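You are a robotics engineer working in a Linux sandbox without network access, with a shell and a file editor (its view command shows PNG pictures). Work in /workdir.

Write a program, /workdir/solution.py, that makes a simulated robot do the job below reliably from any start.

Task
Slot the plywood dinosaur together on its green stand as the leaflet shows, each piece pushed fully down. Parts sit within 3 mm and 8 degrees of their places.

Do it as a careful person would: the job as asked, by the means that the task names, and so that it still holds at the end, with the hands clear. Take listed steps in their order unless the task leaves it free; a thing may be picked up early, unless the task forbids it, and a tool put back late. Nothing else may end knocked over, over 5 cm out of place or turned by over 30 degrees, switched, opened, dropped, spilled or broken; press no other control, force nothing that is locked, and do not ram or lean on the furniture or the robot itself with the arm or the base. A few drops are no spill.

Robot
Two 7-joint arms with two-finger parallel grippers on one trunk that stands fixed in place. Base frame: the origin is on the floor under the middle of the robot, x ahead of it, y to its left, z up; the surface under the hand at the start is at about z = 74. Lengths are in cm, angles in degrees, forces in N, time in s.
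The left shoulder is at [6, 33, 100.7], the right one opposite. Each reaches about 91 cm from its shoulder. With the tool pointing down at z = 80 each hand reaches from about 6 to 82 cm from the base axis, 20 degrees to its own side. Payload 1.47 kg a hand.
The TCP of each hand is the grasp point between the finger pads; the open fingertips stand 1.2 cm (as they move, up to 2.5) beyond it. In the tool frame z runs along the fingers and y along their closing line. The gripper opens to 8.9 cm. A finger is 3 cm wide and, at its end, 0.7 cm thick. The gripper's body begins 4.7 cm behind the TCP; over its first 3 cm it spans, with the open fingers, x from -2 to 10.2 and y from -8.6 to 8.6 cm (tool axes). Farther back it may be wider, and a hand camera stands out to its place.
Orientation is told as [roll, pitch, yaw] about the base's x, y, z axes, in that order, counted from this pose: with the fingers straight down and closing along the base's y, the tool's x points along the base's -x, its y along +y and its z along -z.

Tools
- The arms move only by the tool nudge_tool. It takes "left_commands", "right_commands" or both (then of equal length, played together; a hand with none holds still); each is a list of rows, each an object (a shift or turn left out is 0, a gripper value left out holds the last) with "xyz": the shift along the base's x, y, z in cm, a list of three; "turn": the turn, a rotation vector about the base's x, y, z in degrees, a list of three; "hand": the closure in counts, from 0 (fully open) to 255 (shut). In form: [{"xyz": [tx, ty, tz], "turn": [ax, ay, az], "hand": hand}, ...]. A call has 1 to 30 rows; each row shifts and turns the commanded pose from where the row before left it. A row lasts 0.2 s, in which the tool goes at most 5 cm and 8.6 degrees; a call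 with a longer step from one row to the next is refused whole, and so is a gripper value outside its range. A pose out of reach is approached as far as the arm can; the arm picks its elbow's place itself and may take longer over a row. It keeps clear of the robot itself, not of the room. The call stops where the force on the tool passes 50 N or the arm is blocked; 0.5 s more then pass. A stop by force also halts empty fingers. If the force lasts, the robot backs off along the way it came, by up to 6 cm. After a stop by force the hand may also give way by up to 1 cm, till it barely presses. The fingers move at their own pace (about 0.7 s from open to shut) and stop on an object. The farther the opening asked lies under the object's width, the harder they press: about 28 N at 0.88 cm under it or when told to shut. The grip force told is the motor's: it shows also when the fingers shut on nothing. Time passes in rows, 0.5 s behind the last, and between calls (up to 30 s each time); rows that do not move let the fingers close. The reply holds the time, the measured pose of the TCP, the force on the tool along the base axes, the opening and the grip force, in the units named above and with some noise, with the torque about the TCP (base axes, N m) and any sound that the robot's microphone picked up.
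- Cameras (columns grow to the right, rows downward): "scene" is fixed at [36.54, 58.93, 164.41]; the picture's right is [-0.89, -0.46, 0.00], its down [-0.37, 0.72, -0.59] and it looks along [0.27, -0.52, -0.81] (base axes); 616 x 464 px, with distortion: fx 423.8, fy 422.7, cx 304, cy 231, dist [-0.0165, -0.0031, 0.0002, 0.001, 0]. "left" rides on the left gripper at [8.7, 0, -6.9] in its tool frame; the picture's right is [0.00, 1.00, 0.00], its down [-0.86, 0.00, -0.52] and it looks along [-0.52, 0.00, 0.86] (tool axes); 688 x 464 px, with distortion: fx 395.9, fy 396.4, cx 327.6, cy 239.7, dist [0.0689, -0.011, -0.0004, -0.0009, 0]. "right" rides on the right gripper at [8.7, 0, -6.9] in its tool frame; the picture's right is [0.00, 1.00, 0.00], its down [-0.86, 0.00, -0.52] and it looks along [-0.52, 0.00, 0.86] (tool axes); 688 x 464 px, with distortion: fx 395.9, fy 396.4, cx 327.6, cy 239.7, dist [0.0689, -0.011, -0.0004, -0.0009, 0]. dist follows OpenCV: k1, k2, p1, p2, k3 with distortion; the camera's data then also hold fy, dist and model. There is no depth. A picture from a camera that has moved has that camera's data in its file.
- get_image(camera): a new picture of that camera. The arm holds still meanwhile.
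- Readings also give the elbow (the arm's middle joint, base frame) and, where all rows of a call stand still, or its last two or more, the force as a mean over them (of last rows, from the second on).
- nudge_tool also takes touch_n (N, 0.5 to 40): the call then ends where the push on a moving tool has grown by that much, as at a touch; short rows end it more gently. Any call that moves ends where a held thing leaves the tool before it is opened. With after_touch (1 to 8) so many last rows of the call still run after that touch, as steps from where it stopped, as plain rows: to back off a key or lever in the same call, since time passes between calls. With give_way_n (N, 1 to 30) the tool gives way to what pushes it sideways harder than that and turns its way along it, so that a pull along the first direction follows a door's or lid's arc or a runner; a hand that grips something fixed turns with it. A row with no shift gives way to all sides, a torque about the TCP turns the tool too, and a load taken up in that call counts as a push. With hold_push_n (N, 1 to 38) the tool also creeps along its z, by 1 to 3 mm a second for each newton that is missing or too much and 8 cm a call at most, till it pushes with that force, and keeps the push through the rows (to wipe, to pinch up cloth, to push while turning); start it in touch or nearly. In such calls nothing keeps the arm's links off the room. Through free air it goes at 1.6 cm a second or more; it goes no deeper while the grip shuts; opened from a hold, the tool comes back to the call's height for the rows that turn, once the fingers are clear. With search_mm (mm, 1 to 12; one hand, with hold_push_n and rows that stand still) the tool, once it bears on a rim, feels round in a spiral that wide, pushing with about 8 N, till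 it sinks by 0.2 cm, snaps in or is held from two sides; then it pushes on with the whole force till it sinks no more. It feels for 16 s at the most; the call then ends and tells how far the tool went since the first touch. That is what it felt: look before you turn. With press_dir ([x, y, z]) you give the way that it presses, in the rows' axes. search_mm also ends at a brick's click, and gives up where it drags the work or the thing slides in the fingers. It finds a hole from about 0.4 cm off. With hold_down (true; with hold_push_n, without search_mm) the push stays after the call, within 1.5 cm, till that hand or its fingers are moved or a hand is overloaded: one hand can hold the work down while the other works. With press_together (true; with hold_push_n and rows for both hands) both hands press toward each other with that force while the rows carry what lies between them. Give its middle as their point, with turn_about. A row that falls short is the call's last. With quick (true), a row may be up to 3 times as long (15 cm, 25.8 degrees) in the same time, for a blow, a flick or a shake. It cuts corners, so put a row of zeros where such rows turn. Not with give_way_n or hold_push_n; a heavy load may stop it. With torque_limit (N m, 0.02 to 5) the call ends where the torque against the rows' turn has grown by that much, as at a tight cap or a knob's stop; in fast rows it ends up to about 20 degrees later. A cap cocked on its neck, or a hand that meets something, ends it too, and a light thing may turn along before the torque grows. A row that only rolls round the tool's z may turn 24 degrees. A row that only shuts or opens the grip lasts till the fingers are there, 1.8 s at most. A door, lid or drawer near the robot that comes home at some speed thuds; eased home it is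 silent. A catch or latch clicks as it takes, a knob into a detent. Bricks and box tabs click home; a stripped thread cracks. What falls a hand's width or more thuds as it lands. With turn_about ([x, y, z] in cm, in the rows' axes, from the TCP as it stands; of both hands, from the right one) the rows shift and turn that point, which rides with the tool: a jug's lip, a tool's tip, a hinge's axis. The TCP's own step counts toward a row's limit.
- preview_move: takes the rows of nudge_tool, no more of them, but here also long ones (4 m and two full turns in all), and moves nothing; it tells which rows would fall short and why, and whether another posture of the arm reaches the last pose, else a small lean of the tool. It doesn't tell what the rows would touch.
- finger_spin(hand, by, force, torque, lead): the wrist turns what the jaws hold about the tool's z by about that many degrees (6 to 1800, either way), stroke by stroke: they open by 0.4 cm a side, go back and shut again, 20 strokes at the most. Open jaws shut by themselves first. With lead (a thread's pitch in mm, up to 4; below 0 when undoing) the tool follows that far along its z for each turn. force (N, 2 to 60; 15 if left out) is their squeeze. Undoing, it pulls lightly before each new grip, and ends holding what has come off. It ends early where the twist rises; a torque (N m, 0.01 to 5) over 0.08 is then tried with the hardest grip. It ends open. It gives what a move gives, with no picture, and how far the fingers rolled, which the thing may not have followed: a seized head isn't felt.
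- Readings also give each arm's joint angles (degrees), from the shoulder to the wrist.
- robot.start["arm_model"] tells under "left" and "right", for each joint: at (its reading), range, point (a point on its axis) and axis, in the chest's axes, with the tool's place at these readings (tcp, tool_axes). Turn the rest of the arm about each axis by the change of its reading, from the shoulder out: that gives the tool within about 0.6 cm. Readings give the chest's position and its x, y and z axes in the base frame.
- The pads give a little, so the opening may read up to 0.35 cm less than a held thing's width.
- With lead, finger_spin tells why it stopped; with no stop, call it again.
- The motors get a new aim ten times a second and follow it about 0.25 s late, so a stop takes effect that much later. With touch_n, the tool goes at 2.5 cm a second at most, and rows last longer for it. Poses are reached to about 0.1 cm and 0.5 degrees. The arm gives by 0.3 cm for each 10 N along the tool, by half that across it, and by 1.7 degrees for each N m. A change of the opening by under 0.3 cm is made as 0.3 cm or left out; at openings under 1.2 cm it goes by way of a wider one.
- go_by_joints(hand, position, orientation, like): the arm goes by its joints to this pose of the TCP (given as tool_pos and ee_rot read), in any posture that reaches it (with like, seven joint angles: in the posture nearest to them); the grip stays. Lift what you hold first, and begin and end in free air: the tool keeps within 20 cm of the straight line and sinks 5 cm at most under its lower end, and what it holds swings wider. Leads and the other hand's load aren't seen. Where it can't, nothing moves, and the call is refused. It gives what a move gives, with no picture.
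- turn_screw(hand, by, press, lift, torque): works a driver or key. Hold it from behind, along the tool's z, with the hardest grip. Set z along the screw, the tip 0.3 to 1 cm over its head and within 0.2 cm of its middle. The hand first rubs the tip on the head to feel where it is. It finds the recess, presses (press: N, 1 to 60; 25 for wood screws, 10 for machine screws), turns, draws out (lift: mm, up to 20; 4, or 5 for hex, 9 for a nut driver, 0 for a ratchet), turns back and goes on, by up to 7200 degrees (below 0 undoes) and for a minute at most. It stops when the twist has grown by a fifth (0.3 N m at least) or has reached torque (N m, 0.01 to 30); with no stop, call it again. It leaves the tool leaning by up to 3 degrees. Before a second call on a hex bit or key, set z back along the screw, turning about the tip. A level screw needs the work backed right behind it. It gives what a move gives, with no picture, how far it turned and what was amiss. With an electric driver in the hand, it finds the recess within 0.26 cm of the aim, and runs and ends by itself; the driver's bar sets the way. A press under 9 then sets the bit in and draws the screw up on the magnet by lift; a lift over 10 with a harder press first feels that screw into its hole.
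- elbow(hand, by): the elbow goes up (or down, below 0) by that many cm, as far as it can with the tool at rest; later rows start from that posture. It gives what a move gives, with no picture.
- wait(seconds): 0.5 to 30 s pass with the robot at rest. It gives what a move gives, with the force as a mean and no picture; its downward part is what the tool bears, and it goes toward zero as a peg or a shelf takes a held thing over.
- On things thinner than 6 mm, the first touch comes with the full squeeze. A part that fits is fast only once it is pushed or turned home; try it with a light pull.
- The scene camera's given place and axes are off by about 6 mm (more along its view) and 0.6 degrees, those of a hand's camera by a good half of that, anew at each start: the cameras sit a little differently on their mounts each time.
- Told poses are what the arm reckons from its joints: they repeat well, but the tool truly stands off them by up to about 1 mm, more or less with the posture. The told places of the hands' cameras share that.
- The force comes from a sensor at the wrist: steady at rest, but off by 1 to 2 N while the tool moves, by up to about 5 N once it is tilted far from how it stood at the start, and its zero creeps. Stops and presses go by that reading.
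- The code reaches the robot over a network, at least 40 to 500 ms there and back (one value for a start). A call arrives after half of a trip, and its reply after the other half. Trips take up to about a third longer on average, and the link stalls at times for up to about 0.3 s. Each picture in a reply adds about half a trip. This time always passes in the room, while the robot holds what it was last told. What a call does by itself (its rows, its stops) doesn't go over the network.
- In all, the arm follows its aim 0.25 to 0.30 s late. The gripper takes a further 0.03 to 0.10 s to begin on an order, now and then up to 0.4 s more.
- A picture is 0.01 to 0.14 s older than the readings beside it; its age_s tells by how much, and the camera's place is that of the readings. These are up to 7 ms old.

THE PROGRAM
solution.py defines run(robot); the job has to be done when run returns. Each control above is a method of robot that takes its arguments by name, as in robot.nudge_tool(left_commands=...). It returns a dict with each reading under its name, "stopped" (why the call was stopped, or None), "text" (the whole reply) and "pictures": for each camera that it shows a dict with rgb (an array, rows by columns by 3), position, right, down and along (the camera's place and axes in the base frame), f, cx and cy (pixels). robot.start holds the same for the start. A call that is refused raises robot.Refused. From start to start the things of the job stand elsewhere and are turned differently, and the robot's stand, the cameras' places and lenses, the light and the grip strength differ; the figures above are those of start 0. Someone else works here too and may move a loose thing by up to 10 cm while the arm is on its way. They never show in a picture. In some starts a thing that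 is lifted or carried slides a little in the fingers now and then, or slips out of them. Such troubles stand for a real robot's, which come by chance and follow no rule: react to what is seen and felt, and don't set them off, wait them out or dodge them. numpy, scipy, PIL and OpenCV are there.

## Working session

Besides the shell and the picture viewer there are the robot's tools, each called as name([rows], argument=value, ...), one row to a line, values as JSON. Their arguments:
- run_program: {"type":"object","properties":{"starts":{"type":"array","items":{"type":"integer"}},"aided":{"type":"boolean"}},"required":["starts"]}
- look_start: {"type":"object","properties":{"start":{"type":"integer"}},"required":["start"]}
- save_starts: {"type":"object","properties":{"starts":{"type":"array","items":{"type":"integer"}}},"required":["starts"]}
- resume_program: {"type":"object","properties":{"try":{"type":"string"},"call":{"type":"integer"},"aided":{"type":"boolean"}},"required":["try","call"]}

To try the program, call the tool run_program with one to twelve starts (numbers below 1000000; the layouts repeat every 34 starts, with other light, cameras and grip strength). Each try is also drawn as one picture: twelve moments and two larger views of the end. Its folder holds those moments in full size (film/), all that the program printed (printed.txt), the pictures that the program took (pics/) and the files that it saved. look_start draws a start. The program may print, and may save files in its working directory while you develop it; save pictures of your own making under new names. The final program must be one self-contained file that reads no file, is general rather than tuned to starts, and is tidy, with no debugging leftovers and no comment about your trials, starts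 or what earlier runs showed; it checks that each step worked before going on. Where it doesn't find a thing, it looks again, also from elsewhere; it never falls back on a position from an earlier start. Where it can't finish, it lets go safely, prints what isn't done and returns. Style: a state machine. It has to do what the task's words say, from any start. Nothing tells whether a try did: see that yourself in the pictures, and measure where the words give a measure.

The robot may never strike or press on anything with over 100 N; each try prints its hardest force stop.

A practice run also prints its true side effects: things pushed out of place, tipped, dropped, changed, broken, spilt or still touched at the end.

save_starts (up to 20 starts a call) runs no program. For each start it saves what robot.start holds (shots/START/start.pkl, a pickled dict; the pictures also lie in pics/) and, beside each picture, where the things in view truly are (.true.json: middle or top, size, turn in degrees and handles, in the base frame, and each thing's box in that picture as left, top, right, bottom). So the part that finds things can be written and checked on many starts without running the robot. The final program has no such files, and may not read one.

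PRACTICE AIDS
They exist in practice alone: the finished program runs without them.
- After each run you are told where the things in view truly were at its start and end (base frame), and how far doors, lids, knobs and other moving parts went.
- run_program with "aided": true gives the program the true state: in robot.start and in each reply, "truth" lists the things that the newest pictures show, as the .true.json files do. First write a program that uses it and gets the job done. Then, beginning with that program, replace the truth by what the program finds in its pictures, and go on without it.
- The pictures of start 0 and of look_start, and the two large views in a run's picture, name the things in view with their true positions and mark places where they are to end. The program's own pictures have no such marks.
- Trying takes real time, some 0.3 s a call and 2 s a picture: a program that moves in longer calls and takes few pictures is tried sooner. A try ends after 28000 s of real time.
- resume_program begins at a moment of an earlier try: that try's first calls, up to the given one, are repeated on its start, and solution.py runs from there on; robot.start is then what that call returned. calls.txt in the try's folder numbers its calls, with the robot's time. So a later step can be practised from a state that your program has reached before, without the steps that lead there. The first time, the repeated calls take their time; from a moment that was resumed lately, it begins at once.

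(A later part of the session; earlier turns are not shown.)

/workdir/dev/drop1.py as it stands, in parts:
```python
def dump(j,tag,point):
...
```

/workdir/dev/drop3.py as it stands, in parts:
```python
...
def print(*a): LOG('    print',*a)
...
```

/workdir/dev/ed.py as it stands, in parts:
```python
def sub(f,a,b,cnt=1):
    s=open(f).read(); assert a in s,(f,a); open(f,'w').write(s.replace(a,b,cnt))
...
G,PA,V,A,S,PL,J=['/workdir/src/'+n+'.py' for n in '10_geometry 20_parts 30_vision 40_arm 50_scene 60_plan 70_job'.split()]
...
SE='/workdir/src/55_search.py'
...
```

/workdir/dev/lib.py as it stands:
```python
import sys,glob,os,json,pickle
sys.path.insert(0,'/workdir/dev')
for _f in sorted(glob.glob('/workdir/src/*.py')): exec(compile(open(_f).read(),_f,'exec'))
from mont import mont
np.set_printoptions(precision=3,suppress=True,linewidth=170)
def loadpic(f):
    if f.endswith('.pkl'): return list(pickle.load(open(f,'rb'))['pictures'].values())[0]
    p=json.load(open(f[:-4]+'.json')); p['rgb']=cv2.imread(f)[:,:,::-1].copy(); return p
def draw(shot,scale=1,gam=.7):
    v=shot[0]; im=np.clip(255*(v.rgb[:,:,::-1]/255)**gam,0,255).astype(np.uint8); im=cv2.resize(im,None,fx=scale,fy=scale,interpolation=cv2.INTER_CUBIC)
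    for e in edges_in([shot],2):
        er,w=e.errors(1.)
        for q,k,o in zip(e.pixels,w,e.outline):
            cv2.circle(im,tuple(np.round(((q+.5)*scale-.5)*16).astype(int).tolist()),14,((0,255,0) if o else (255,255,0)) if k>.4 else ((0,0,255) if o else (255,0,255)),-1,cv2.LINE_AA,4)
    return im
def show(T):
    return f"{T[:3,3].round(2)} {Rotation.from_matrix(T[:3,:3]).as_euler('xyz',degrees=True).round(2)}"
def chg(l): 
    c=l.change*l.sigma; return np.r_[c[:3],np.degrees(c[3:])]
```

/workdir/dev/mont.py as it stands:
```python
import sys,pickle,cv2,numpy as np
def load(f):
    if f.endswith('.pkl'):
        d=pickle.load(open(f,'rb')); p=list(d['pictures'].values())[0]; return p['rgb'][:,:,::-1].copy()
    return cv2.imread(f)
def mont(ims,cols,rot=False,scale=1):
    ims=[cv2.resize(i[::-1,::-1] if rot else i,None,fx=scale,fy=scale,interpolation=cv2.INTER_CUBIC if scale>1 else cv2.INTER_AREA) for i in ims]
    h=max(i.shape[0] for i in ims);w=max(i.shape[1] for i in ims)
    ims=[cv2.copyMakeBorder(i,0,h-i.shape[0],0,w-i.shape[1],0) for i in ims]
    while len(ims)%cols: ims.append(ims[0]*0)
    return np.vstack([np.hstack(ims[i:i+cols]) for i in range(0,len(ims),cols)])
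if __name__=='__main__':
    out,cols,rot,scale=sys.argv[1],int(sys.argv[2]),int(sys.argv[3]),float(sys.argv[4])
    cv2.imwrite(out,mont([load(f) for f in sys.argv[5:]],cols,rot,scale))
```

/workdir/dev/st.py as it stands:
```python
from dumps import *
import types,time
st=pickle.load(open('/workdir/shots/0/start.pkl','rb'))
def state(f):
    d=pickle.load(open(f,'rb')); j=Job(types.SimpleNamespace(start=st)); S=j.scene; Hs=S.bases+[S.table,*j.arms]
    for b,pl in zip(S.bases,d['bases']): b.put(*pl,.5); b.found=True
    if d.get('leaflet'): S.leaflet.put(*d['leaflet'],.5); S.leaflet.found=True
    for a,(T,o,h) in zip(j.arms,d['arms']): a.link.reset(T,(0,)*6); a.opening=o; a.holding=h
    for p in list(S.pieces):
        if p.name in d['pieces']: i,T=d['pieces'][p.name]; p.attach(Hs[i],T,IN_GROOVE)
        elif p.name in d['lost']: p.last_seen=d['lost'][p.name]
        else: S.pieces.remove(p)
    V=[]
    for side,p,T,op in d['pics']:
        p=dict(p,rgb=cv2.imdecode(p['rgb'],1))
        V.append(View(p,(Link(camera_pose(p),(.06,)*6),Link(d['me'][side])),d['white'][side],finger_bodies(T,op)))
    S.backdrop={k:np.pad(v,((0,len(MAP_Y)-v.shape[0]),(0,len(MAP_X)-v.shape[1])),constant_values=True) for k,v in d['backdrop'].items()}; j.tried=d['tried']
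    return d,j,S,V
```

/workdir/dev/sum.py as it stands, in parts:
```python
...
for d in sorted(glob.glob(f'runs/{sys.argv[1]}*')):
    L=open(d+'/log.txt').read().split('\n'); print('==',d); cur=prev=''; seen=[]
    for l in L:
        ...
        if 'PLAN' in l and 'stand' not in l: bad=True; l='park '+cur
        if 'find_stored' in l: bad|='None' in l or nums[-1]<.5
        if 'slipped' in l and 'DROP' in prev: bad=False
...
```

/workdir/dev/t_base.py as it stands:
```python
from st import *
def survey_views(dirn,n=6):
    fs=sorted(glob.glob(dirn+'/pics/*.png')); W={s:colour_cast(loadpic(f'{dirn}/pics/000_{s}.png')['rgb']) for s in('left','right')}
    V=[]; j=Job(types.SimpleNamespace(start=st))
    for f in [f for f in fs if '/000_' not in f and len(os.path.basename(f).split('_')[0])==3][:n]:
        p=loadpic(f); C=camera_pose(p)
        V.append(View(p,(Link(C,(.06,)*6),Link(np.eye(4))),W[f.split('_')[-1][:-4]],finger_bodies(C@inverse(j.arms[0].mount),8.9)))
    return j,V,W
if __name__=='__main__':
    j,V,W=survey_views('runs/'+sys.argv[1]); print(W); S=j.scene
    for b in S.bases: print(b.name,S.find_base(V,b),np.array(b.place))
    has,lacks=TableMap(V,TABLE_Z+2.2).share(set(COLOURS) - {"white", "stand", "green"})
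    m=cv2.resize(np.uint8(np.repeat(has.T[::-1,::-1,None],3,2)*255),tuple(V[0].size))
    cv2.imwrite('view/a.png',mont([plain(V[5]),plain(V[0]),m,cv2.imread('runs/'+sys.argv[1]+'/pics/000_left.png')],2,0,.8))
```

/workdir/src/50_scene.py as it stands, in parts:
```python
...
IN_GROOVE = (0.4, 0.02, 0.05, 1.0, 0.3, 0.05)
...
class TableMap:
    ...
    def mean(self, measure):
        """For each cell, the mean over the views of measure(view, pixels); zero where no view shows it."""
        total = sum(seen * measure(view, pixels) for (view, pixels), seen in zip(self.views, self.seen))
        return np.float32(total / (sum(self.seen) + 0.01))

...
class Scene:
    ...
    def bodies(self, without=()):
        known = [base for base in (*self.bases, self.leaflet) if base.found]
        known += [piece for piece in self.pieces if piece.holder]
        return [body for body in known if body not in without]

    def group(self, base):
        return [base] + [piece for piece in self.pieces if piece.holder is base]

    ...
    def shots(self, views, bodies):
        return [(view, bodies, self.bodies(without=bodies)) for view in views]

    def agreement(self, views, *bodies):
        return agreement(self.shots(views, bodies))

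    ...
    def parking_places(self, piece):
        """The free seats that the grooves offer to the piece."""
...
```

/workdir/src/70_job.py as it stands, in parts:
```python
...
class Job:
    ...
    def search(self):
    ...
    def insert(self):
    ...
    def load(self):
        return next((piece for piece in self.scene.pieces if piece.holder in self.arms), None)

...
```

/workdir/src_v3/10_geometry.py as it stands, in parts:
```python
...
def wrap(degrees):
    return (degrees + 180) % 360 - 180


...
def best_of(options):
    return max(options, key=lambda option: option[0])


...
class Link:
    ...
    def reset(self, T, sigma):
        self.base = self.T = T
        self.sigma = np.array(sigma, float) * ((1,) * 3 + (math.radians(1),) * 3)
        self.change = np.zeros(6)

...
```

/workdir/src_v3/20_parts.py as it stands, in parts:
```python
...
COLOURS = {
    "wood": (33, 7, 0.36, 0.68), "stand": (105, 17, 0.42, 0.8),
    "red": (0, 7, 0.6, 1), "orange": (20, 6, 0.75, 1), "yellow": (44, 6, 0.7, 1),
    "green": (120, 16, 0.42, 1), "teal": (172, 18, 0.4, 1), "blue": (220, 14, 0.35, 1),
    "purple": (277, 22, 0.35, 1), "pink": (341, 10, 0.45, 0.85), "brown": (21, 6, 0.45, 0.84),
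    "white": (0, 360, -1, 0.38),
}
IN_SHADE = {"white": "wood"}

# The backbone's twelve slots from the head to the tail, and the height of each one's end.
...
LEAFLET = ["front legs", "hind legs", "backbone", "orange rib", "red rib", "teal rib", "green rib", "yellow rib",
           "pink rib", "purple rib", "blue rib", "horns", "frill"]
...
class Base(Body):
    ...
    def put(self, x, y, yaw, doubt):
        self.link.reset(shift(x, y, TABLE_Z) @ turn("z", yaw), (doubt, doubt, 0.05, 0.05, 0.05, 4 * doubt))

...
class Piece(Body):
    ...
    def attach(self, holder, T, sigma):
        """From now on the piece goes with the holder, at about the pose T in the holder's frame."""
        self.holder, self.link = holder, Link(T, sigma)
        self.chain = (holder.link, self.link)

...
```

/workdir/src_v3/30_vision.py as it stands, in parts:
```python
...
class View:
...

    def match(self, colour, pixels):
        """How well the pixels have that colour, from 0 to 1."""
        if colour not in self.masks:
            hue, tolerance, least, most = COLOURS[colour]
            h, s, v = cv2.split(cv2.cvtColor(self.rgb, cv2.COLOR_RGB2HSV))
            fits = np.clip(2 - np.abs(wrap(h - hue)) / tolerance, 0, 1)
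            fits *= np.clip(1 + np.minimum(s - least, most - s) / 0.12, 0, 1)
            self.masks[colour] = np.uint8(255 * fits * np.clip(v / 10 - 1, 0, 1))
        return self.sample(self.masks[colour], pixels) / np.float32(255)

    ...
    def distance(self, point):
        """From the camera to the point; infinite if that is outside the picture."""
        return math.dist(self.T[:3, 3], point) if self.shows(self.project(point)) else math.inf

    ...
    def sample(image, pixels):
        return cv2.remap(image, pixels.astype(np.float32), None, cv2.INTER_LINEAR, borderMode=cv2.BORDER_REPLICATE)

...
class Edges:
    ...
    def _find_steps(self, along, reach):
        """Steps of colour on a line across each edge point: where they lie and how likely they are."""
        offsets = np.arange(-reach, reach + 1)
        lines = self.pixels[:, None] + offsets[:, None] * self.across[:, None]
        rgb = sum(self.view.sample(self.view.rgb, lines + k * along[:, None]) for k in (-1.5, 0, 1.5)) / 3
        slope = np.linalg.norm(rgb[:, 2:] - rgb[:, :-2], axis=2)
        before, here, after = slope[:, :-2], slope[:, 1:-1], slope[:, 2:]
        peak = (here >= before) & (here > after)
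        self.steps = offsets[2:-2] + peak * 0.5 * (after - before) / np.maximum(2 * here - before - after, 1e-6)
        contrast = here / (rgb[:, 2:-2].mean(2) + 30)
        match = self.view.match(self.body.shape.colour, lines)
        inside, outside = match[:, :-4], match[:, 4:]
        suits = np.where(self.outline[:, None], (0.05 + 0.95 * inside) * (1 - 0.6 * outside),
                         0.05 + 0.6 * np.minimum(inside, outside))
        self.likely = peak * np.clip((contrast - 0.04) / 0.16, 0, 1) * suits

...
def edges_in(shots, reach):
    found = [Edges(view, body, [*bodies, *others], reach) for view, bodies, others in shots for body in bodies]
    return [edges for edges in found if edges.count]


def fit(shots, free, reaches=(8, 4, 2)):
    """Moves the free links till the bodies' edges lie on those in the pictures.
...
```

View /workdir/view/a.png

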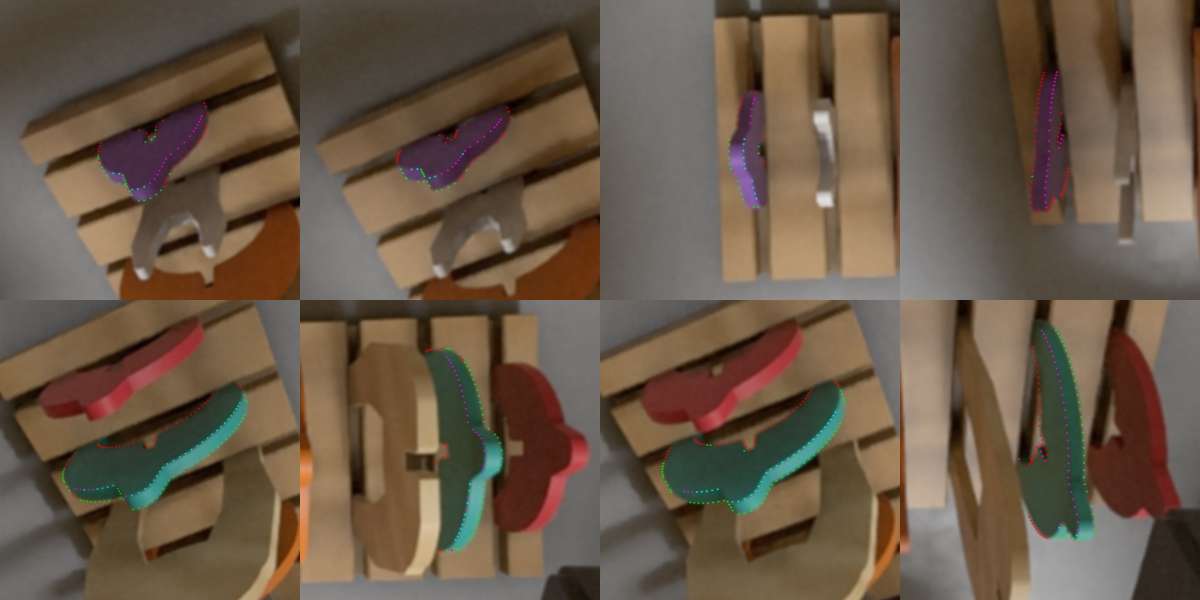

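```bash
cd /workdir && nproc; free -g | head -2; ls runs | tr '\n' ' '; cat src/55_search.py; sed -n 1,60p dev/ed.py
```

```text
2
               total        used        free      shared  buff/cache   available
Mem:               3           0           3           0           0           3
002_start1 004_start0 005_start0 006_start30 007_start30 008_start30 009_start12 009_start22 010_start30 011_start30 012_start30 013_start1 013_start12 013_start22 013_start32 013_start4 013_start7 014_start4 015_start22 015_start32 015_start4 015_start7 016_start2 016_start22 016_start3 016_start5 016_start6 016_start7 016_start8 016_start9 017_start22 017_start5 017_start6 017_start7 017_start8 017_start9 018_start1 018_start13 019_start13 019_start14 020_start13 020_start14 021_start13 021_start15 021_start24 021_start27 022_start22 022_start27 022_start33 022_start4 023_start344 023_start349 023_start350 023_start352 023_start355 023_start362 023_start364 023_start372 024_start349 024_start350 024_start354 024_start355 024_start362 024_start372 025_start342 025_start343 025_start351 025_start356 025_start359 025_start360 

# ---------------------------------------------------------------- finding a piece in any pose

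class Traces:
    """What one view says about a missing piece, ray by ray: for it where its colour shows and nothing
    known accounts for that, against it where another colour shows."""

    FOCAL, FAR = 160, 150

    def __init__(self, view, colour, bodies, backdrop):
        self.half = (view.size / view.focal * self.FOCAL / 2).astype(int)
        self.from_base = inverse(view.T)
        eye = view.T[:3, 3]
        ends = apply(view.T, grid(*(np.arange(-n, n + 1) / self.FOCAL for n in self.half), 1) * self.FAR)
        pixels = view.project(ends)
        to_table = (eye[2] - TABLE_Z) / np.maximum(eye[2] - ends[..., 2], 1e-3)
        bodies = [*bodies, *view.blinds]
        cuts = np.array([body.shape.cuts(apply(inverse(body.T), ends.reshape(-1, 3)), apply(inverse(body.T), eye), 0.1)
                         .reshape(to_table.shape) for body in bodies] + [to_table])
        self.depth = np.float32(cuts.min(0) * self.FAR + 1) * view.shows(pixels)
        self.depth[[0, -1]] = self.depth[:, [0, -1]] = 0

        match, rgb = view.match(colour, pixels), view.sample(view.rgb, pixels) + 1
        brightness = rgb.sum(-1)
        tint = rgb / brightness[..., None]
        brighter = brightness * cv2.blur(match, (61, 61)) / (cv2.blur(match * brightness, (61, 61)) + 1)
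        foremost = cuts.argmin(0)
        known = backdrop[map_cells(eye + (ends - eye) * to_table[..., None])] & (foremost == len(bodies))
        known = known * np.clip((1.5 - brighter) / 0.25, 0, 1)
        for i, body in enumerate(bodies):
            covered = foremost == i
            likeness = 1
            if body.shape.colour:
                own = tint[covered & (view.match(body.shape.colour, pixels) > 0.5)]
                likeness = len(own) and np.clip(2 - np.linalg.norm(tint - np.median(own, 0), axis=-1) / 0.035, 0, 1)
            known = np.maximum(known, likeness * cv2.dilate(np.uint8(covered), np.ones((3, 3))))
        mismatch = 1 - np.maximum(match, 0.8 * view.match(IN_SHADE.get(colour, colour), pixels))
        self.evidence = cv2.medianBlur(np.float32(match * (1 - known)), 3) - 0.7 * mismatch
        self.view, self.match, self.shade = view, match * (brightness > np.median(brightness) / 2), np.log(brightness)
        self.blur(0.5)

    def blur(self, rays):
        self.blurred = cv2.GaussianBlur(self.evidence, (0, 0), rays)

    def _rays(self, poses, points):
        """The ray of each point in each pose, and its weight: none if hidden, most on a near face that looks this way."""
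        local = np.float32(self.from_base @ poses)
        x, y, z = (local[:, axis, :3] @ np.float32(points.T) + local[:, axis, 3:] for axis in range(3))
        z = np.maximum(z, 1)
        column, row = (np.clip(u * self.FOCAL / z + n + 0.5, 0, 2 * n).astype(int) for u, n in zip((x, y), self.half))
        sight = np.stack([x.mean(1), y.mean(1), z.mean(1)], 1)
        far = np.linalg.norm(sight, axis=1)
        size = (0.25 + 0.75 * np.abs(np.sum(sight * local[:, :3, 2], 1)) / far) * (36 / np.maximum(far, 30)) ** 2
        return (row, column), size[:, None] * (z < self.depth[row, column])

    def votes(self, poses, points):
        """For each pose, the mean evidence at the piece's points."""
        rays, weights = self._rays(poses, points)
        return (self.blurred[rays] * weights).mean(1)

    def steps(self, poses, within, without):
        """For each pose, how much of the outline has a step in brightness across it."""
        (inner, weights), (outer, outer_weights) = self._rays(poses, within), self._rays(poses, without)
        steps = np.minimum(np.abs(self.shade[inner] - self.shade[outer]) / 0.12, 1)
        return (steps * self.match[inner] * np.minimum(weights, outer_weights)).mean(1)


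class Search:
    """Tries a swarm of poses against the views, and lets the best of them improve by small random changes."""

    def __init__(self, scene, views, piece):
        self.scene, self.piece, shape = scene, piece, piece.shape
        self.others = scene.bodies(without=[piece])
        self.traces = [Traces(view, shape.colour, self.others, scene.backdrop[shape.colour]) for view in views]
        self.points = shape.inner_points(math.sqrt(shape.area / 70), 0.1)
        rim, outward = (array[::round(shape.radius / 2)] for array in shape.rim())
        self.within, self.without = rim - 0.35 * outward, rim + 0.5 * outward
        self.random = np.random.default_rng(0)

    def scores(self, poses):
        heights = poses[:, 2, :3] @ self.points.T + poses[:, 2, 3:]
        return (sum(traces.votes(poses, self.points) + 0.5 * traces.steps(poses, self.within, self.without)
                    for traces in self.traces) - np.maximum(TABLE_Z - heights, 0).mean(1))

    def spots(self, near):
        """Groups of places at which several views show the piece's colour, the most promising first."""
        places = np.vstack([grid(MAP_X[::2], MAP_Y[::2], TABLE_Z + z).reshape(-1, 3) for z in np.arange(0.4, 22, 1.2)])
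        support = sum(traces.votes(poses_at(places), np.zeros((1, 3))) for traces in self.traces)
        support /= 1 + (np.linalg.norm((places - near)[:, :2], axis=1) / 20) ** 2
        for _ in range(6):
            around = np.linalg.norm(places - places[support.argmax()], axis=1) < self.piece.shape.radius + 3
            yield places[around][np.argsort(-support[around])[:round(4 * self.piece.shape.area)]]
            support[around] = -1

    def seeds(self, places, count):
        """Random poses that each cover one of the places."""
        attitudes = Rotation.from_quat(self.random.normal(size=(count, 4)))
        return poses_at(self.random.choice(places, count) - attitudes.apply(self.random.choice(self.points, count)),
                        attitudes)

    def varied(self, poses, sigma, reach, tries):
        """For each pose, some that lie within about `reach` of it, in the proportions of sigma."""
        shape = self.piece.shape
        levers = np.linalg.norm(self.points.std(0) * (1 - np.eye(3)), axis=1)
        steps = self.random.normal(size=(len(poses), tries, 6)) * np.linspace(0, reach, tries)[:, None]
        shifts, turns = np.split(steps.reshape(-1, 6) * sigma, 2, axis=1)
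        turns = Rotation.from_rotvec(turns / max(sigma[3:]) / levers)
        changes = poses_at(shifts / max(sigma[:3]) + shape.middle - turns.apply(shape.middle), turns)
        return poses[:, None] @ changes.reshape(-1, tries, 4, 4)

    def best_distinct(self, poses, count):
        poses = poses[np.argsort(-self.scores(poses))[:5 * count]]
        marks = np.array([[apply(T @ way, self.points[::6]) for way in self.piece.turns] for T in poses])
        kept = []
        for i in range(len(poses)):
            if np.linalg.norm(marks[kept] - marks[i, 0], axis=-1).mean(-1).min(initial=9) > 0.8:
                kept.append(i)
        return poses[kept[:count]]

    def fitted(self, T, sigma):
        """How well the edges agree with the pictures once the pose is fitted to them, and that pose."""
        body = Body(self.piece.shape, Link(T, sigma))
        shots = [(traces.view, [body], self.others) for traces in self.traces]
        fit(shots, list(body.chain), (8, 5, 3, 2))
        inside = np.any([other.shape.holds(apply(inverse(other.T) @ body.T, self.points)) for other in self.others], 0)
        return agreement(shots) * (1 - inside.mean()) * min(1, self.scores(body.T[None])[0] / 0.3), body.T

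    def outcomes(self, poses, sigma):
        for count, blur, reach in ((300, 3, 1.5), (100, 2, 1.0), (40, 1.2, 0.5), (20, 0.7, 0.25)):
            for traces in self.traces:
                traces.blur(blur)
            poses = self.best_distinct(poses, count)
            for _ in range(8):
                trials = self.varied(poses, sigma, reach, 24)
                poses = trials[np.arange(len(poses)), self.scores(np.vstack(trials)).reshape(len(poses), -1).argmax(1)]
        return [self.fitted(T, sigma) for T in self.best_distinct(poses, 8)]

    def on_table(self, near):
        """The best outcome for a piece that stands in a groove or slot, or lies anywhere."""
        piece, every = self.piece, self.traces
        standing = np.array([base.link.T @ seat @ shift(aside) for base, seat in self.scene.parking_places(piece)
                             for aside in np.arange(-5, 5, 0.25)] + [self.scene.as_mounted(piece).T])
        options = [self.fitted(T, IN_GROOVE) for T in self.best_distinct(standing, round(piece.shape.radius))]
        for places in self.spots(near):
            if best_of(options)[0] > 0.85:
                break
            self.traces = sorted(every, key=lambda traces: traces.view.distance(places[0]))[:8]
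            options += self.outcomes(self.seeds(places, 30000), LOOSE)
        return best_of(options)

    def in_hand(self, sigma):
        """The best outcome for a held piece that has slid, or has turned about the line between the pads."""
        pinch = self.piece.holder.T @ shift(z=TIP - 0.5)
        turned = np.array([pinch @ turn("y", angle) @ inverse(pinch) @ self.piece.T for angle in range(-70, 71, 2)])
        return best_of(self.outcomes(np.vstack(self.varied(turned, sigma, 2, 200)), sigma))
def sub(f,a,b,cnt=1):
    s=open(f).read(); assert a in s,(f,a); open(f,'w').write(s.replace(a,b,cnt))
def between(f,a,b,new):
    s=open(f).read(); i=s.index(a); j=s.index(b,i) if b else len(s); open(f,'w').write(s[:i]+new+s[j:])
G,PA,V,A,S,PL,J=['/workdir/src/'+n+'.py' for n in '10_geometry 20_parts 30_vision 40_arm 50_scene 60_plan 70_job'.split()]
H='/workdir/dev/hook.py'
SE='/workdir/src/55_search.py'
GR='/workdir/src/58_grips.py'
```

```bash
cd /workdir && export OMP_NUM_THREADS=1 OPENBLAS_NUM_THREADS=1; mkdir -p data; cat > dev/mkset.py <<'E'
# builds fitted scenes from the first survey of each run
from t_base import *
import re
def stock(dirn):
    log=open(dirn+'/log.txt').read()
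    n=int(re.search(r'\[(\d+) \d+s\] choose',log).group(1)); log=log[:log.index('] choose')]
    calls=[l for l in open(dirn+'/calls.txt')]
    fs=sorted(f for f in glob.glob(dirn+'/pics/*.png') if '/000_' not in f and len(os.path.basename(f).split('_')[0])==3)
    k=sum(int(os.path.basename(f)[:3])<=n+12 for f in fs)
    j,V,W=survey_views(dirn,min(k,20)); S=j.scene
    nums=lambda s:[float(x) for x in re.findall(r'-?\d+\.\d*(?:e[-+]\d+)?',s)]
    m=nums(re.findall(r'mounts (.*)',log)[-1])[12:]
    for b,pl in zip(S.bases,np.reshape(m,(4,3))): b.put(*pl,.5); b.found=True
    for v in V: v.chain[0].reset(v.chain[0].T,(.25,)*6)
    cams=[v.chain[0] for v in V]
    fit(S.shots(V,S.bases),cams,(10,6,3))
    for p in sorted(S.pieces,key=lambda p:-p.shape.radius):
        r=re.findall('find_stored '+p.name+' (.*)',log)[-1]
        if r=='None': continue
        pos=nums(r)[:3]
        c=sorted(S.parking_places(p),key=lambda bs:math.dist((bs[0].link.T@bs[1])[:3,3],pos))[0]
        p.attach(*c,IN_GROOVE)
    for p in sorted(S.pieces,key=lambda p:-p.shape.radius):
        if not p.holder:
            o=[]
            for c in S.parking_places(p):
                p.attach(*c,IN_GROOVE); fit(S.shots(V,[p]),[p.link],(5,2)); o.append((S.agreement(V,p),c))
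            p.attach(*best_of(o)[1],IN_GROOVE)
    fit(S.shots(V,S.bodies()),cams+[b.link for b in S.bodies()],(5,3,2))
    return j,V,W
def load_set(f):
    d=pickle.load(open(f,'rb')); j,V,W=survey_views(d['dir'],len(d['cams'])); S=j.scene
    for v,T in zip(V,d['cams']): v.chain[0].reset(T,(.06,)*6)
    for b,pl in zip(S.bases,d['bases']): b.link.reset(pl,(.5,.5,.05,.05,.05,2)); b.found=True
    for p,(i,T) in zip(S.pieces,d['pieces']): p.attach(S.bases[i],T,IN_GROOVE)
    return S,V
if __name__=='__main__':
    for dirn in sys.argv[1:]:
        try: j,V,W=stock('runs/'+dirn)
        except Exception as e: print(dirn,'ERR',repr(e)); continue
        S=j.scene
        pickle.dump(dict(dir='runs/'+dirn,cams=[v.T for v in V],bases=[b.link.T for b in S.bases],pieces=[(S.bases.index(p.holder),p.link.T) for p in S.pieces]),open(f'data/{dirn}.pkl','wb'))
        print(dirn,len(V),' '.join('%2d'%(100*S.agreement(V[6:],p)) for p in S.bodies()),flush=True)
E
L=$(ls runs | awk -F_ '$1>=13{a[$2]=$0} END{for(k in a) print a[k]}' | sort); echo $L | wc -w; echo $L | xargs -n 8 -P 2 python3 dev/mkset.py
```

```text
33
013_start12 ERR AttributeError("'NoneType' object has no attribute 'group'")
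015_start32 20 97 96 92 95 94 92 87 95 88 71 90 92 79 88 71 90 86
017_start9 20 98 97 96 94 92 90 93 89 91 78 87 95 84 91 84 95 85
016_start2 18 98 96 96 93 87 92 91 90 88 58 92 95 80 61 80 91 87
018_start1 20 97 96 96 96 95 93 90 93 89 78 89 95 92 79 81 76 89
016_start3 20 96 97 92 88 89 92 90 88 83 77 91 85 88 85 83 75 83
020_start14 20 97 93 95 91 90 90 86 89 78 71 90 92 73 75 71 78 89
017_start5 19 96 97 94 95 91 92 91 94 88 54 90 95 93 85 82 92 83
021_start13 19 96 88 95 93 92 92 90 92 91 66 94 92 77 76 84 94 83
017_start6 19 94 94 93 93 86 92 89 91 88 65 87 93 86 92 83 92 87
021_start15 20 92 86 92 91 82 92 89 91 82 67 84 90 81 69 77 76 82
017_start7 19 98 98 96 95 92 90 92 88 93 78 90 94 83 91 74 91 84
021_start24 20 98 91 92 95 76 90 90 92 89 68 93 95 80 75 91 93 78
017_start8 19 95 93 95 90 87 96 90 96 88 65 91 90 87 66 65 93 86
022_start22 20 99 94 89 95 87 95 89 88 88 78 94 89 74 72 76 91 84
022_start33 19 94 96 91 93 87 93 88 90 88 78 88 93 63 82 79 89 90
022_start27 20 98 94 93 91 92 91 93 92 85 81 68 86 84 93 87 93 81
022_start4 20 95 93 92 95 88 90 90 86 83 73 86 90 70 83 59 93 82
024_start355 20 94 90 95 91 91 93 88 94 82 68 89 90 82 68 65 85 85
023_start344 20 96 96 95 96 92 91 93 90 85 75 93 95 82 86 61 93 88
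024_start362 20 99 93 90 91 84 93 88 87 89 75 95 91 70 73 74 94 87
023_start352 20 98 97 95 96 94 92 90 88 93 71 91 90 85 84 88 84 79
024_start372 20 98 98 94 96 94 92 90 91 85 76 91 85 80 93 81 93 84
023_start364 20 98 94 86 95 85 94 88 88 89 71 94 88 58 75 77 96 85
025_start342 18 96 94 94 90 81 92 91 89 83 42 80 94 67 38 72 81 83
024_start349 20 95 92 90 92 90 90 91 91 92 80 77 93 60 81 75 88 86
025_start343 20 95 95 92 86 89 93 86 85 83 78 91 92 88 91 78 87 85
024_start350 20 95 94 95 90 90 92 88 81 86 61 90 87 75 62 74 88 81
025_start351 19 96 90 95 88 73 93 86 92 90 78 89 90 69 66 72 93 83
024_start354 20 98 97 93 93 92 91 90 91 80 74 89 93 84 80 66 87 87
025_start360 18 96 96 96 96 95 93 93 90 89 73 91 96 70 50 88 77 80
025_start356 20 95 90 91 93 92 84 90 93 84 65 93 91 88 67 76 78 80
025_start359 19 97 91 92 94 84 93 87 90 89 81 90 96 82 60 73 92 82
```

```bash
cd /workdir && export OMP_NUM_THREADS=1 OPENBLAS_NUM_THREADS=1; cat > /tmp/a.py <<'E'
import sys; sys.path.insert(0,'/workdir/dev')
from mkset import *
D={}
for f in sorted(glob.glob('data/*.pkl')):
    S,V=load_set(f)
    for p in S.bodies():
        for e in edges_in(S.shots(V[6:],[p]),2):
            v=e.view; o=e.outline
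            if o.sum()==0: continue
            lines=e.pixels[o,None]+np.array([-4,-3,-2,2,3,4])[:,None]*e.across[o,None]
            D.setdefault(p.shape.colour,[]).append(v.sample(v.rgb,lines)[::3])
pickle.dump({k:np.vstack(v) for k,v in D.items()},open('/tmp/cols.pkl','wb'))
E
python3 /tmp/a.py; cat > /tmp/b.py <<'E'
import sys; sys.path.insert(0,'/workdir/dev')
from lib import *
D=pickle.load(open('/tmp/cols.pkl','rb')); ims=[]
for k,a in D.items():
    for q in (a[:,2],np.maximum(a[:,1],0)):
        hsv=cv2.cvtColor(q[None],cv2.COLOR_RGB2HSV)[0]; hue,tol,lo,hi=COLOURS[k]
        Hh,_,_=np.histogram2d(hsv[:,1],wrap(hsv[:,0]-hue),bins=(50,100),range=((0,1),(-100,100)))
        im=cv2.resize(cv2.applyColorMap(np.uint8(255*(Hh/Hh.max())**.4),cv2.COLORMAP_INFERNO),(300,150),interpolation=0)
        cv2.rectangle(im,(int(150-1.5*tol),int(lo*150)),(int(150+1.5*tol),int(hi*150)),(0,255,0)); cv2.putText(im,k,(2,12),0,.5,(255,255,255)); ims.append(im)
cv2.imwrite('view/a.png',mont(ims,4))
E
python3 /tmp/b.py
```

```text
(no output)
```

View /workdir/view/a.png

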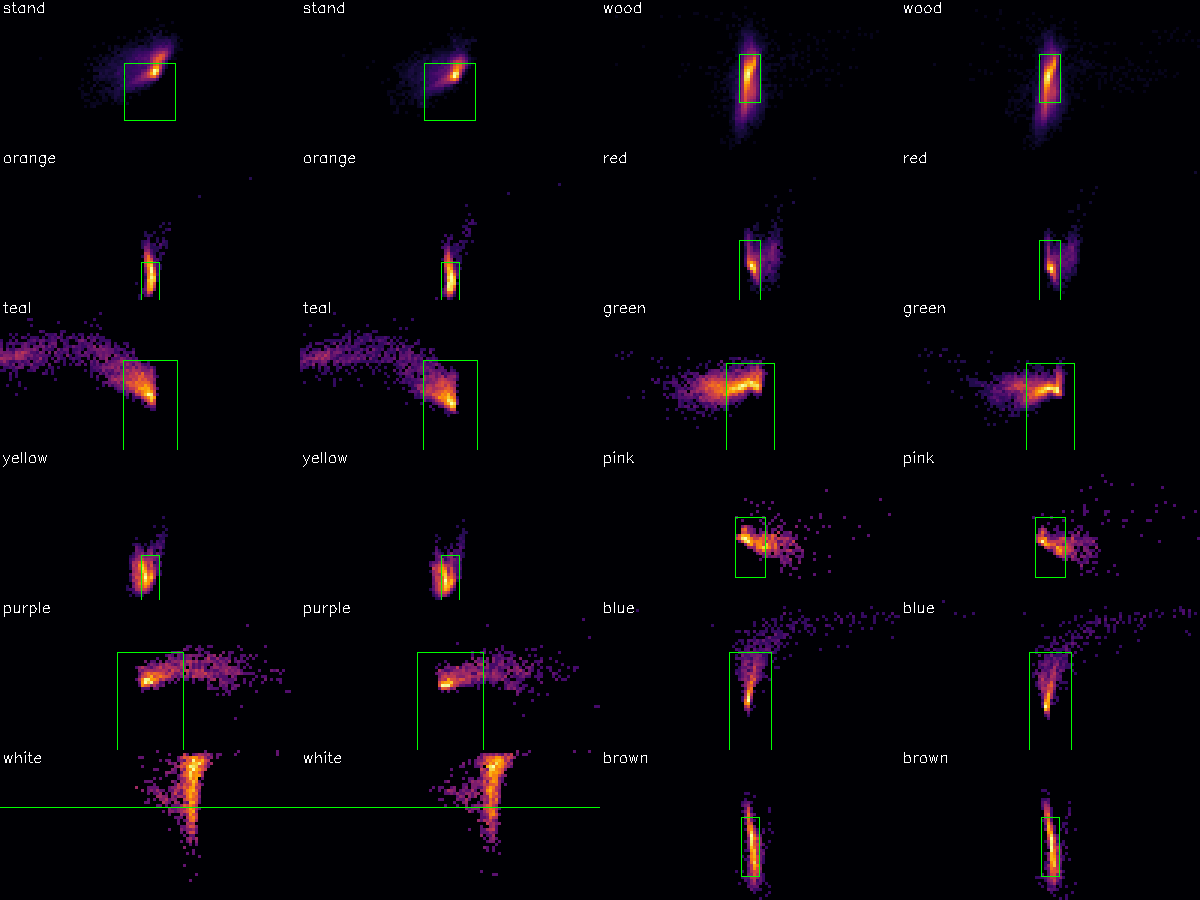

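```bash
cd /workdir && export OMP_NUM_THREADS=1 OPENBLAS_NUM_THREADS=1; cat > dev/t_col.py <<'E'
# true agreement, and the best agreement in another piece's groove / with the piece's neighbour unknown
from mkset import *
def one(f):
    S,V=load_set(f); V=V[6:]; tr=[];fa=[]
    for p in S.pieces: tr.append(S.agreement(V,p))
    if os.environ.get('FALSE'):
      keep=[(p.holder,p.link.T) for p in S.pieces]
      for p,own in zip(S.pieces,keep):
        best=0
        if p.name!='backbone':
          for q,(b,T) in zip(S.pieces,keep):
            if q is p or q.name=='backbone' or abs(q.shape.radius-p.shape.radius)>2: continue
            q.holder=None; p.attach(b,T,IN_GROOVE); vs=[v for v in V if v.distance(p.middle)<50]
            fit(S.shots(vs,[p]),[p.link],(5,2)); best=max(best,S.agreement(vs,p)); q.holder=b
        p.attach(*own,IN_GROOVE); fa.append(best)
    return tr,fa
import multiprocessing as mp
fs=sorted(glob.glob('data/*.pkl'))[::int(os.environ.get('FALSE',1))]
R=mp.Pool(2).map(one,fs)
print(' '*6,' '.join('%5s'%n[:5] for n in LEAFLET))
def row(n,a): print('%6s'%n,' '.join('%5d'%(100*x) for x in a))
T=np.array([r[0] for r in R]); row('min',T.min(0)); row('mean',T.mean(0))
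if R[0][1]: F=np.array([r[1] for r in R]); row('Fmax',F.max(0)); row('Fmean',F.mean(0))
E
time FALSE=3 python3 dev/t_col.py
cat > /tmp/e.py <<'E'
exec(open('/workdir/dev/ed.py').read())
sub(PA,'IN_SHADE = {"white": "wood"}\n','''# A face in the shade gets its light from the wood around it, and looks warmer.
IN_SHADE = {
    **COLOURS, "red": (8, 7, 0.55, 1), "green": (95, 18, 0.42, 1), "teal": (125, 40, 0.22, 1), "blue": (250, 35, 0.15, 1),
    "purple": (315, 22, 0.35, 0.62), "pink": (358, 11, 0.45, 0.8), "white": COLOURS["wood"],
}
''')
sub(V,'''    def match(self, colour, pixels):
        """How well the pixels have that colour, from 0 to 1."""
        if colour not in self.masks:
            hue, tolerance, least, most = COLOURS[colour]
''','''    def match(self, colour, pixels, palette=COLOURS):
        """How well the pixels have that colour, from 0 to 1."""
        bounds = hue, tolerance, least, most = palette[colour]
        if bounds not in self.masks:
''')
sub(V,'self.masks[colour] =','self.masks[bounds] =');sub(V,'self.masks[colour],','self.masks[bounds],')
sub(V,'''        inside, outside = match[:, :-4], match[:, 4:]
''','''        shaded = self.view.match(self.body.shape.colour, lines, IN_SHADE)
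        inside, outside = np.maximum(match, 0.3 * shaded)[:, :-4], match[:, 4:]
''')
sub(SE,'view.match(IN_SHADE.get(colour, colour), pixels)','view.match(colour, pixels, IN_SHADE)')
E
python3 /tmp/e.py;  FALSE=3 python3 dev/t_col.py; python3 dev/t_col.py
```

```text
       front hind  backb orang red r teal  green yello pink  purpl blue  horns frill
   min    76    90    86    81    78    54    88    87    63    60    65    78    78
  mean    88    92    88    90    87    70    91    92    80    76    77    89    84
  Fmax    63    50     0    37     8     3    10     7    12     3     0    27    63
 Fmean    44    37     0    24     3     1     3     2     6     0     0    20    43
       front hind  backb orang red r teal  green yello pink  purpl blue  horns frill
   min    76    90    86    81    88    85    91    87    81    83    66    82    78
  mean    88    92    88    90    93    90    94    92    88    89    80    91    84
  Fmax    63    50     0    37    32    38    15     7    15    45    35    37    63
 Fmean    44    37     0    24    17    24     8     2     6    27    20    27    43
       front hind  backb orang red r teal  green yello pink  purpl blue  horns frill
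   min    73    84    86    81    88    84    88    85    80    83    66    82    78
  mean    89    92    90    90    93    91    94    92    88    89    81    91    84
real	0m31.849s
user	0m59.662s
sys	0m0.556s
```

```bash
cd /workdir && export OMP_NUM_THREADS=1 OPENBLAS_NUM_THREADS=1; cat dev/t_search.py; cat src/40_arm.py | sed -n 66,250p
```

```text
from dumps import *
import time
def run(dirn,only=None):
    d,S0,V0,_=load(dirn+'/drop_00.pkl'); t0=time.time(); S0.note_backdrop(V0); print(time.time()-t0); del V0
    fallen={}; table=Base('table',S0.stand.shape,np.eye(4),(0,0,0)); ims=[]
    for f in sorted(glob.glob(dirn+'/drop_*.pkl'))[1:]:
        tag=f[14:-4].replace('/drop','')
        d,S,V,p=load(f); S.backdrop=S0.backdrop; t=d['true']
        for q in S.pieces:
            if not q.holder and q is not p:
                q0=S0.pieces[S.pieces.index(q)]
                if q.name in fallen:
                    if fallen[q.name] is not None: q.attach(table,fallen[q.name],LOOSE)
                else: q.attach(S.bases[S0.bases.index(q0.holder)],q0.link.T,IN_GROOVE)
        t0=time.process_time(); se=Search(S,V,p); t1=time.process_time(); a,T=se.on_table(d['at']); t2=time.process_time()
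        sc=se.scores(T[None])[0]; i=0; c=apply(T,p.shape.middle)
        fallen[p.name]=T if a>.3 else None
        tilt=math.degrees(math.acos(np.clip(T[2,1],-1,1))); err=math.dist(c,t['centre'])
        print(tag,p.name,len(V),f'agree {a:.2f} score {sc:.2f} rank {i} err {err:.2f} tilt {tilt:.0f}/{t["tilt"]} t {t1-t0:.1f}+{t2-t1:.1f}','<<<' if err>.4 or abs(tilt-t['tilt'])>4 else '',flush=True)
        pickle.dump(fallen,open(f[:-4].replace('drop','found')+'.pk','wb'))
        row=[crop(V[k],draw((V[k],[Body(p.shape,Link(T))],se.others),2),t['centre'],max(9,p.shape.radius),190) for k in(-1,-2)]
        ev=se.traces[-2].evidence; row.append(crop(V[-2],cv2.resize(np.uint8(np.repeat(110+140*ev[...,None],3,2)),tuple(V[-2].size)),t['centre'],max(9,p.shape.radius),190))
        cv2.putText(row[0],tag,(2,12),0,.45,(255,255,255)); cv2.imwrite(f'view/s_{tag}.png',np.hstack(row))
for s in sys.argv[1:]: run('runs/'+s)

class Trouble(Exception):
    """A step did not go as it should."""


class Arm:
    """One arm with its gripper and camera."""

    def __init__(self, robot, side):
        self.robot, self.side = robot, side
        self.sign = 1 if side == "left" else -1
        start = robot.start
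        chest = pose(start["chest position"], np.array(start["chest axes"]).T)
        self.shoulder = apply(chest, start["arm_model"][side]["point"][0])
        self.link = Link(np.eye(4))
        self.other, self.holding = None, False
        self._read(start)
        picture = start["pictures"][side]
        self.white = colour_cast(picture["rgb"])
        self.mounts = [inverse(self.T) @ camera_pose(picture)]
        self.mount = self.mounts[0]
        self.mount_error = Link(np.eye(4), (0.25,) * 6)

    @property
    def T(self):
        return self.link.T

    def _read(self, reply):
        def value(name):
            return reply[f"{self.side}_{name}"]
        attitude = Rotation.from_euler("xyz", value("ee_rot"), degrees=True).as_matrix()
        self.link.reset(pose(value("tool_pos"), attitude) @ DOWN, (0,) * 6)
        self.opening, self.joints = value("grip_width"), value("joint angles")

    def _call(self, tool, **arguments):
        """Runs one of the robot's moves and checks that neither hand has lost its piece; False if it was stopped."""
        reply = tool(**arguments)
        self._read(reply)
        for arm in (self, self.other):
            has_left = all(words in str(reply["stopped"]) for words in (f"{arm.side} hand", "left the tool"))
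            if arm.holding and (has_left or reply[f"{arm.side}_grip_width"] < PLY / 2):
                arm.holding = False
                arm._read(reply)
                raise Trouble(f"the piece slipped out of the {arm.side} hand")
        return not reply["stopped"]

    # Seeing

    def look(self):
        picture = self.robot.get_image(camera=self.side)["pictures"][self.side]
        camera = camera_pose(picture)
        self.mounts.append(inverse(self.T) @ camera)
        mounts = np.array(self.mounts)
        self.mount = pose(mounts[:, :3, 3].mean(0), Rotation.from_matrix(mounts[:, :3, :3]).mean().as_matrix())
        self.link.reset(camera @ inverse(self.mount), (0,) * 6)
        return View(picture, (Link(camera, (0.06,) * 6), self.mount_error), self.white,
                    finger_bodies(self.T, self.opening))

    def sighting(self, point, distance, heading, tilt):
        """The tool pose at which the camera looks at the point. Tilt leans the tool away from the camera's side."""
        T = turn("z", heading) @ turn("y", tilt) @ DOWN
        return shift(*(point - apply(T @ self.mount, (0, 0, distance)))) @ T

    # Reaching

    def stretch(self, T):
        """From the shoulder to the wrist (cm), and how far the last joint is off its middle (degrees)."""
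        to_wrist = (0, 0, -WRIST_BEHIND) - apply(inverse(T), self.shoulder)
        return math.hypot(math.hypot(*to_wrist[:2]) - WRIST_ASIDE, to_wrist[2]), bearing(to_wrist)

    def reaches(self, T, spare=0):
        length, roll = self.stretch(T)
        return 25 < length < LONGEST_STRETCH - spare and abs(roll) < 145

    def strain(self, T):
        length, roll = max(self.stretch(T), self.stretch(shift(z=6) @ T))
        return (max(0, length - 56) / 6) ** 2 + max(0, length - 61.5) ** 2 + (roll / 120) ** 2

    def is_wound_up(self):
        return max(abs(angle) for angle in self.joints[0:5:2]) > 120 or abs(self.joints[6]) > 165

    def wrist(self, T):
        """The body of the wrist, with the tool at T."""
        joint = T @ turn("z", self.stretch(T)[1]) @ shift(-WRIST_ASIDE, 0, -WRIST_BEHIND) @ UPRIGHT
        return Body(WRIST, Link(joint @ turn("z", bearing(apply(inverse(joint), self.shoulder + (0, 0, 40))))))

    def bodies(self, T, opening):
        return hand_bodies(T, opening) + [self.wrist(T)]

    def outline(self, T):
        """Points along the middle of the hand, its camera and the forearm, with the tool at T."""
        hand = apply(T, [(0, 0, 0), (0, 0, -8), (9, 0, -8), (0, 0, -16), (0, 0, -WRIST_BEHIND)])
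        return np.vstack([hand, np.linspace(hand[-1], self.shoulder + (0, 0, 29), 8)])

    def room(self, T):
        """How far this arm's middle line, with the tool at T, is from that of the other arm."""
        return np.linalg.norm(self.outline(T)[:, None] - self.other.outline(self.other.T), axis=-1).min()

    def way(self, start, target):
        """Poses on the straight way between two poses, turning the way round that the last joint allows."""
        def heading(T):
            about = bearing(apply(T, (0, 0, -WRIST_BEHIND)) - self.shoulder) + 180 + self.stretch(T)[1]
            return about + wrap(bearing(-pointing_down(T)[:, 0]) - about)
        first, last = heading(start), heading(target)
        lean, end = (turn("z", -first) @ start)[:3, :3], (turn("z", -last) @ target)[:3, :3]
        swing = rot_vector(end @ lean.T)
        count = 2 + int(max(gap(start, target)[0] / 2, abs(last - first) / 5, np.linalg.norm(swing) / 0.1))
        return [shift(*(start[:3, 3] + t * (target - start)[:3, 3])) @ turn("z", first + t * (last - first))
                @ pose(rot=rot_matrix(t * swing) @ lean) for t in np.linspace(0, 1, count)]

    # Moving

    def nudge(self, rows, **options):
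        return self._call(self.robot.nudge_tool, **{f"{self.side}_commands": rows}, **options)

    def _rows(self, poses, step, step_degrees):
        poses = [self.T, *poses]
        gaps = np.array([gap(a, b) for a, b in zip(poses, poses[1:])]) / (step, step_degrees)
        marks = np.append(0, np.cumsum(gaps.max(1) + 1e-6))
        stops = np.linspace(0, marks[-1], math.ceil(marks[-1]) + 1)
        places = np.stack([np.interp(stops, marks, [T[axis, 3] for T in poses]) for axis in range(3)], 1)
        attitudes = Slerp(marks, Rotation.from_matrix([T[:3, :3] for T in poses]))(stops)
        turns = (attitudes[1:] * attitudes[:-1].inv()).as_rotvec(degrees=True)
        return [{"xyz": xyz.tolist(), "turn": by.tolist()} for xyz, by in zip(np.diff(places, axis=0), turns)]

    def _preview(self, rows):
        return self.robot.preview_move(**{f"{self.side}_commands": rows[:ROWS_A_CALL]})["text"]

    def can_follow(self, poses):
        return "fall short" not in self._preview(self._rows(poses, 2 * ROW_CM, 2 * ROW_DEGREES))

    def has_posture_for(self, T):
        return "no clear posture" not in self._preview(self._rows([T], 2 * ROW_CM, 2 * ROW_DEGREES))

    def move(self, *poses, step=ROW_CM, **options):
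        """Goes through the poses; False where a call was stopped."""
        rows = self._rows(poses, step, ROW_DEGREES)
        return all(self.nudge(rows[i:i + ROWS_A_CALL], **options) for i in range(0, len(rows), ROWS_A_CALL))

    def move_by_joints(self, T):
        """Goes to the pose, with the elbow up and no joint wound up if there is a way; False where there is none."""
        length, roll = self.stretch(T)
        easy = np.array([-self.sign * bearing(apply(T, (0, 0, -WRIST_BEHIND)) - self.shoulder), 2 * length - 90, 0,
                         215 - 2.4 * length, 0, 70, self.sign * roll])
        attitude = Rotation.from_matrix((T @ DOWN)[:3, :3]).as_euler("xyz", degrees=True)
        for like in np.linspace(easy, self.joints, 3):
            with contextlib.suppress(self.robot.Refused):
                return self._call(self.robot.go_by_joints, hand=self.side, position=T[:3, 3].tolist(),
                                  orientation=attitude.tolist(), like=like.tolist())
        return False

    def settle(self, target, point):
        """Takes out what is left of the error in the pose, most exactly for a point of the tool's frame."""
        for turning in (True, True, False, False, False):
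            by = np.degrees(rot_vector(target[:3, :3] @ self.T[:3, :3].T))
            by *= turning * (np.abs(by) > 0.6 * FINEST_TURN)
            off = (target - self.T)[:3, 3] if by.any() else apply(target, point) - apply(self.T, point)
            off *= np.abs(off) > np.array([0.55, 0.55, 1.5]) * FINEST_SHIFT
            if by.any() or off.any():
                self.nudge([{"xyz": np.clip(off, -1, 1).tolist(), "turn": np.clip(by, -3, 3).tolist()}])

    def rise(self, by, **options):
        return self.move(shift(z=by) @ self.T, **options)

    def advance(self, by, **options):
        return self.move(self.T @ shift(z=by), **options)

    # Gripping

    def set_opening(self, opening):
        if abs(opening - self.opening) > 0.2:
            self.nudge([{"hand": round(float(np.interp(opening, (0, 0.4, 1.6, FULL_OPENING), (255, 240, 209, 0))))}])

    def grasp(self, width):
        """Shuts the fingers; False unless they stop on something of about that width."""
        self.set_opening(0)
        self.holding = abs(self.opening - width) < 0.4 * width
        return self.holding

    def holds_faces(self):
        return self.opening < 1.4 * PLY

    def let_go(self, opening):
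        self.holding = False
        self.set_opening(opening)
```

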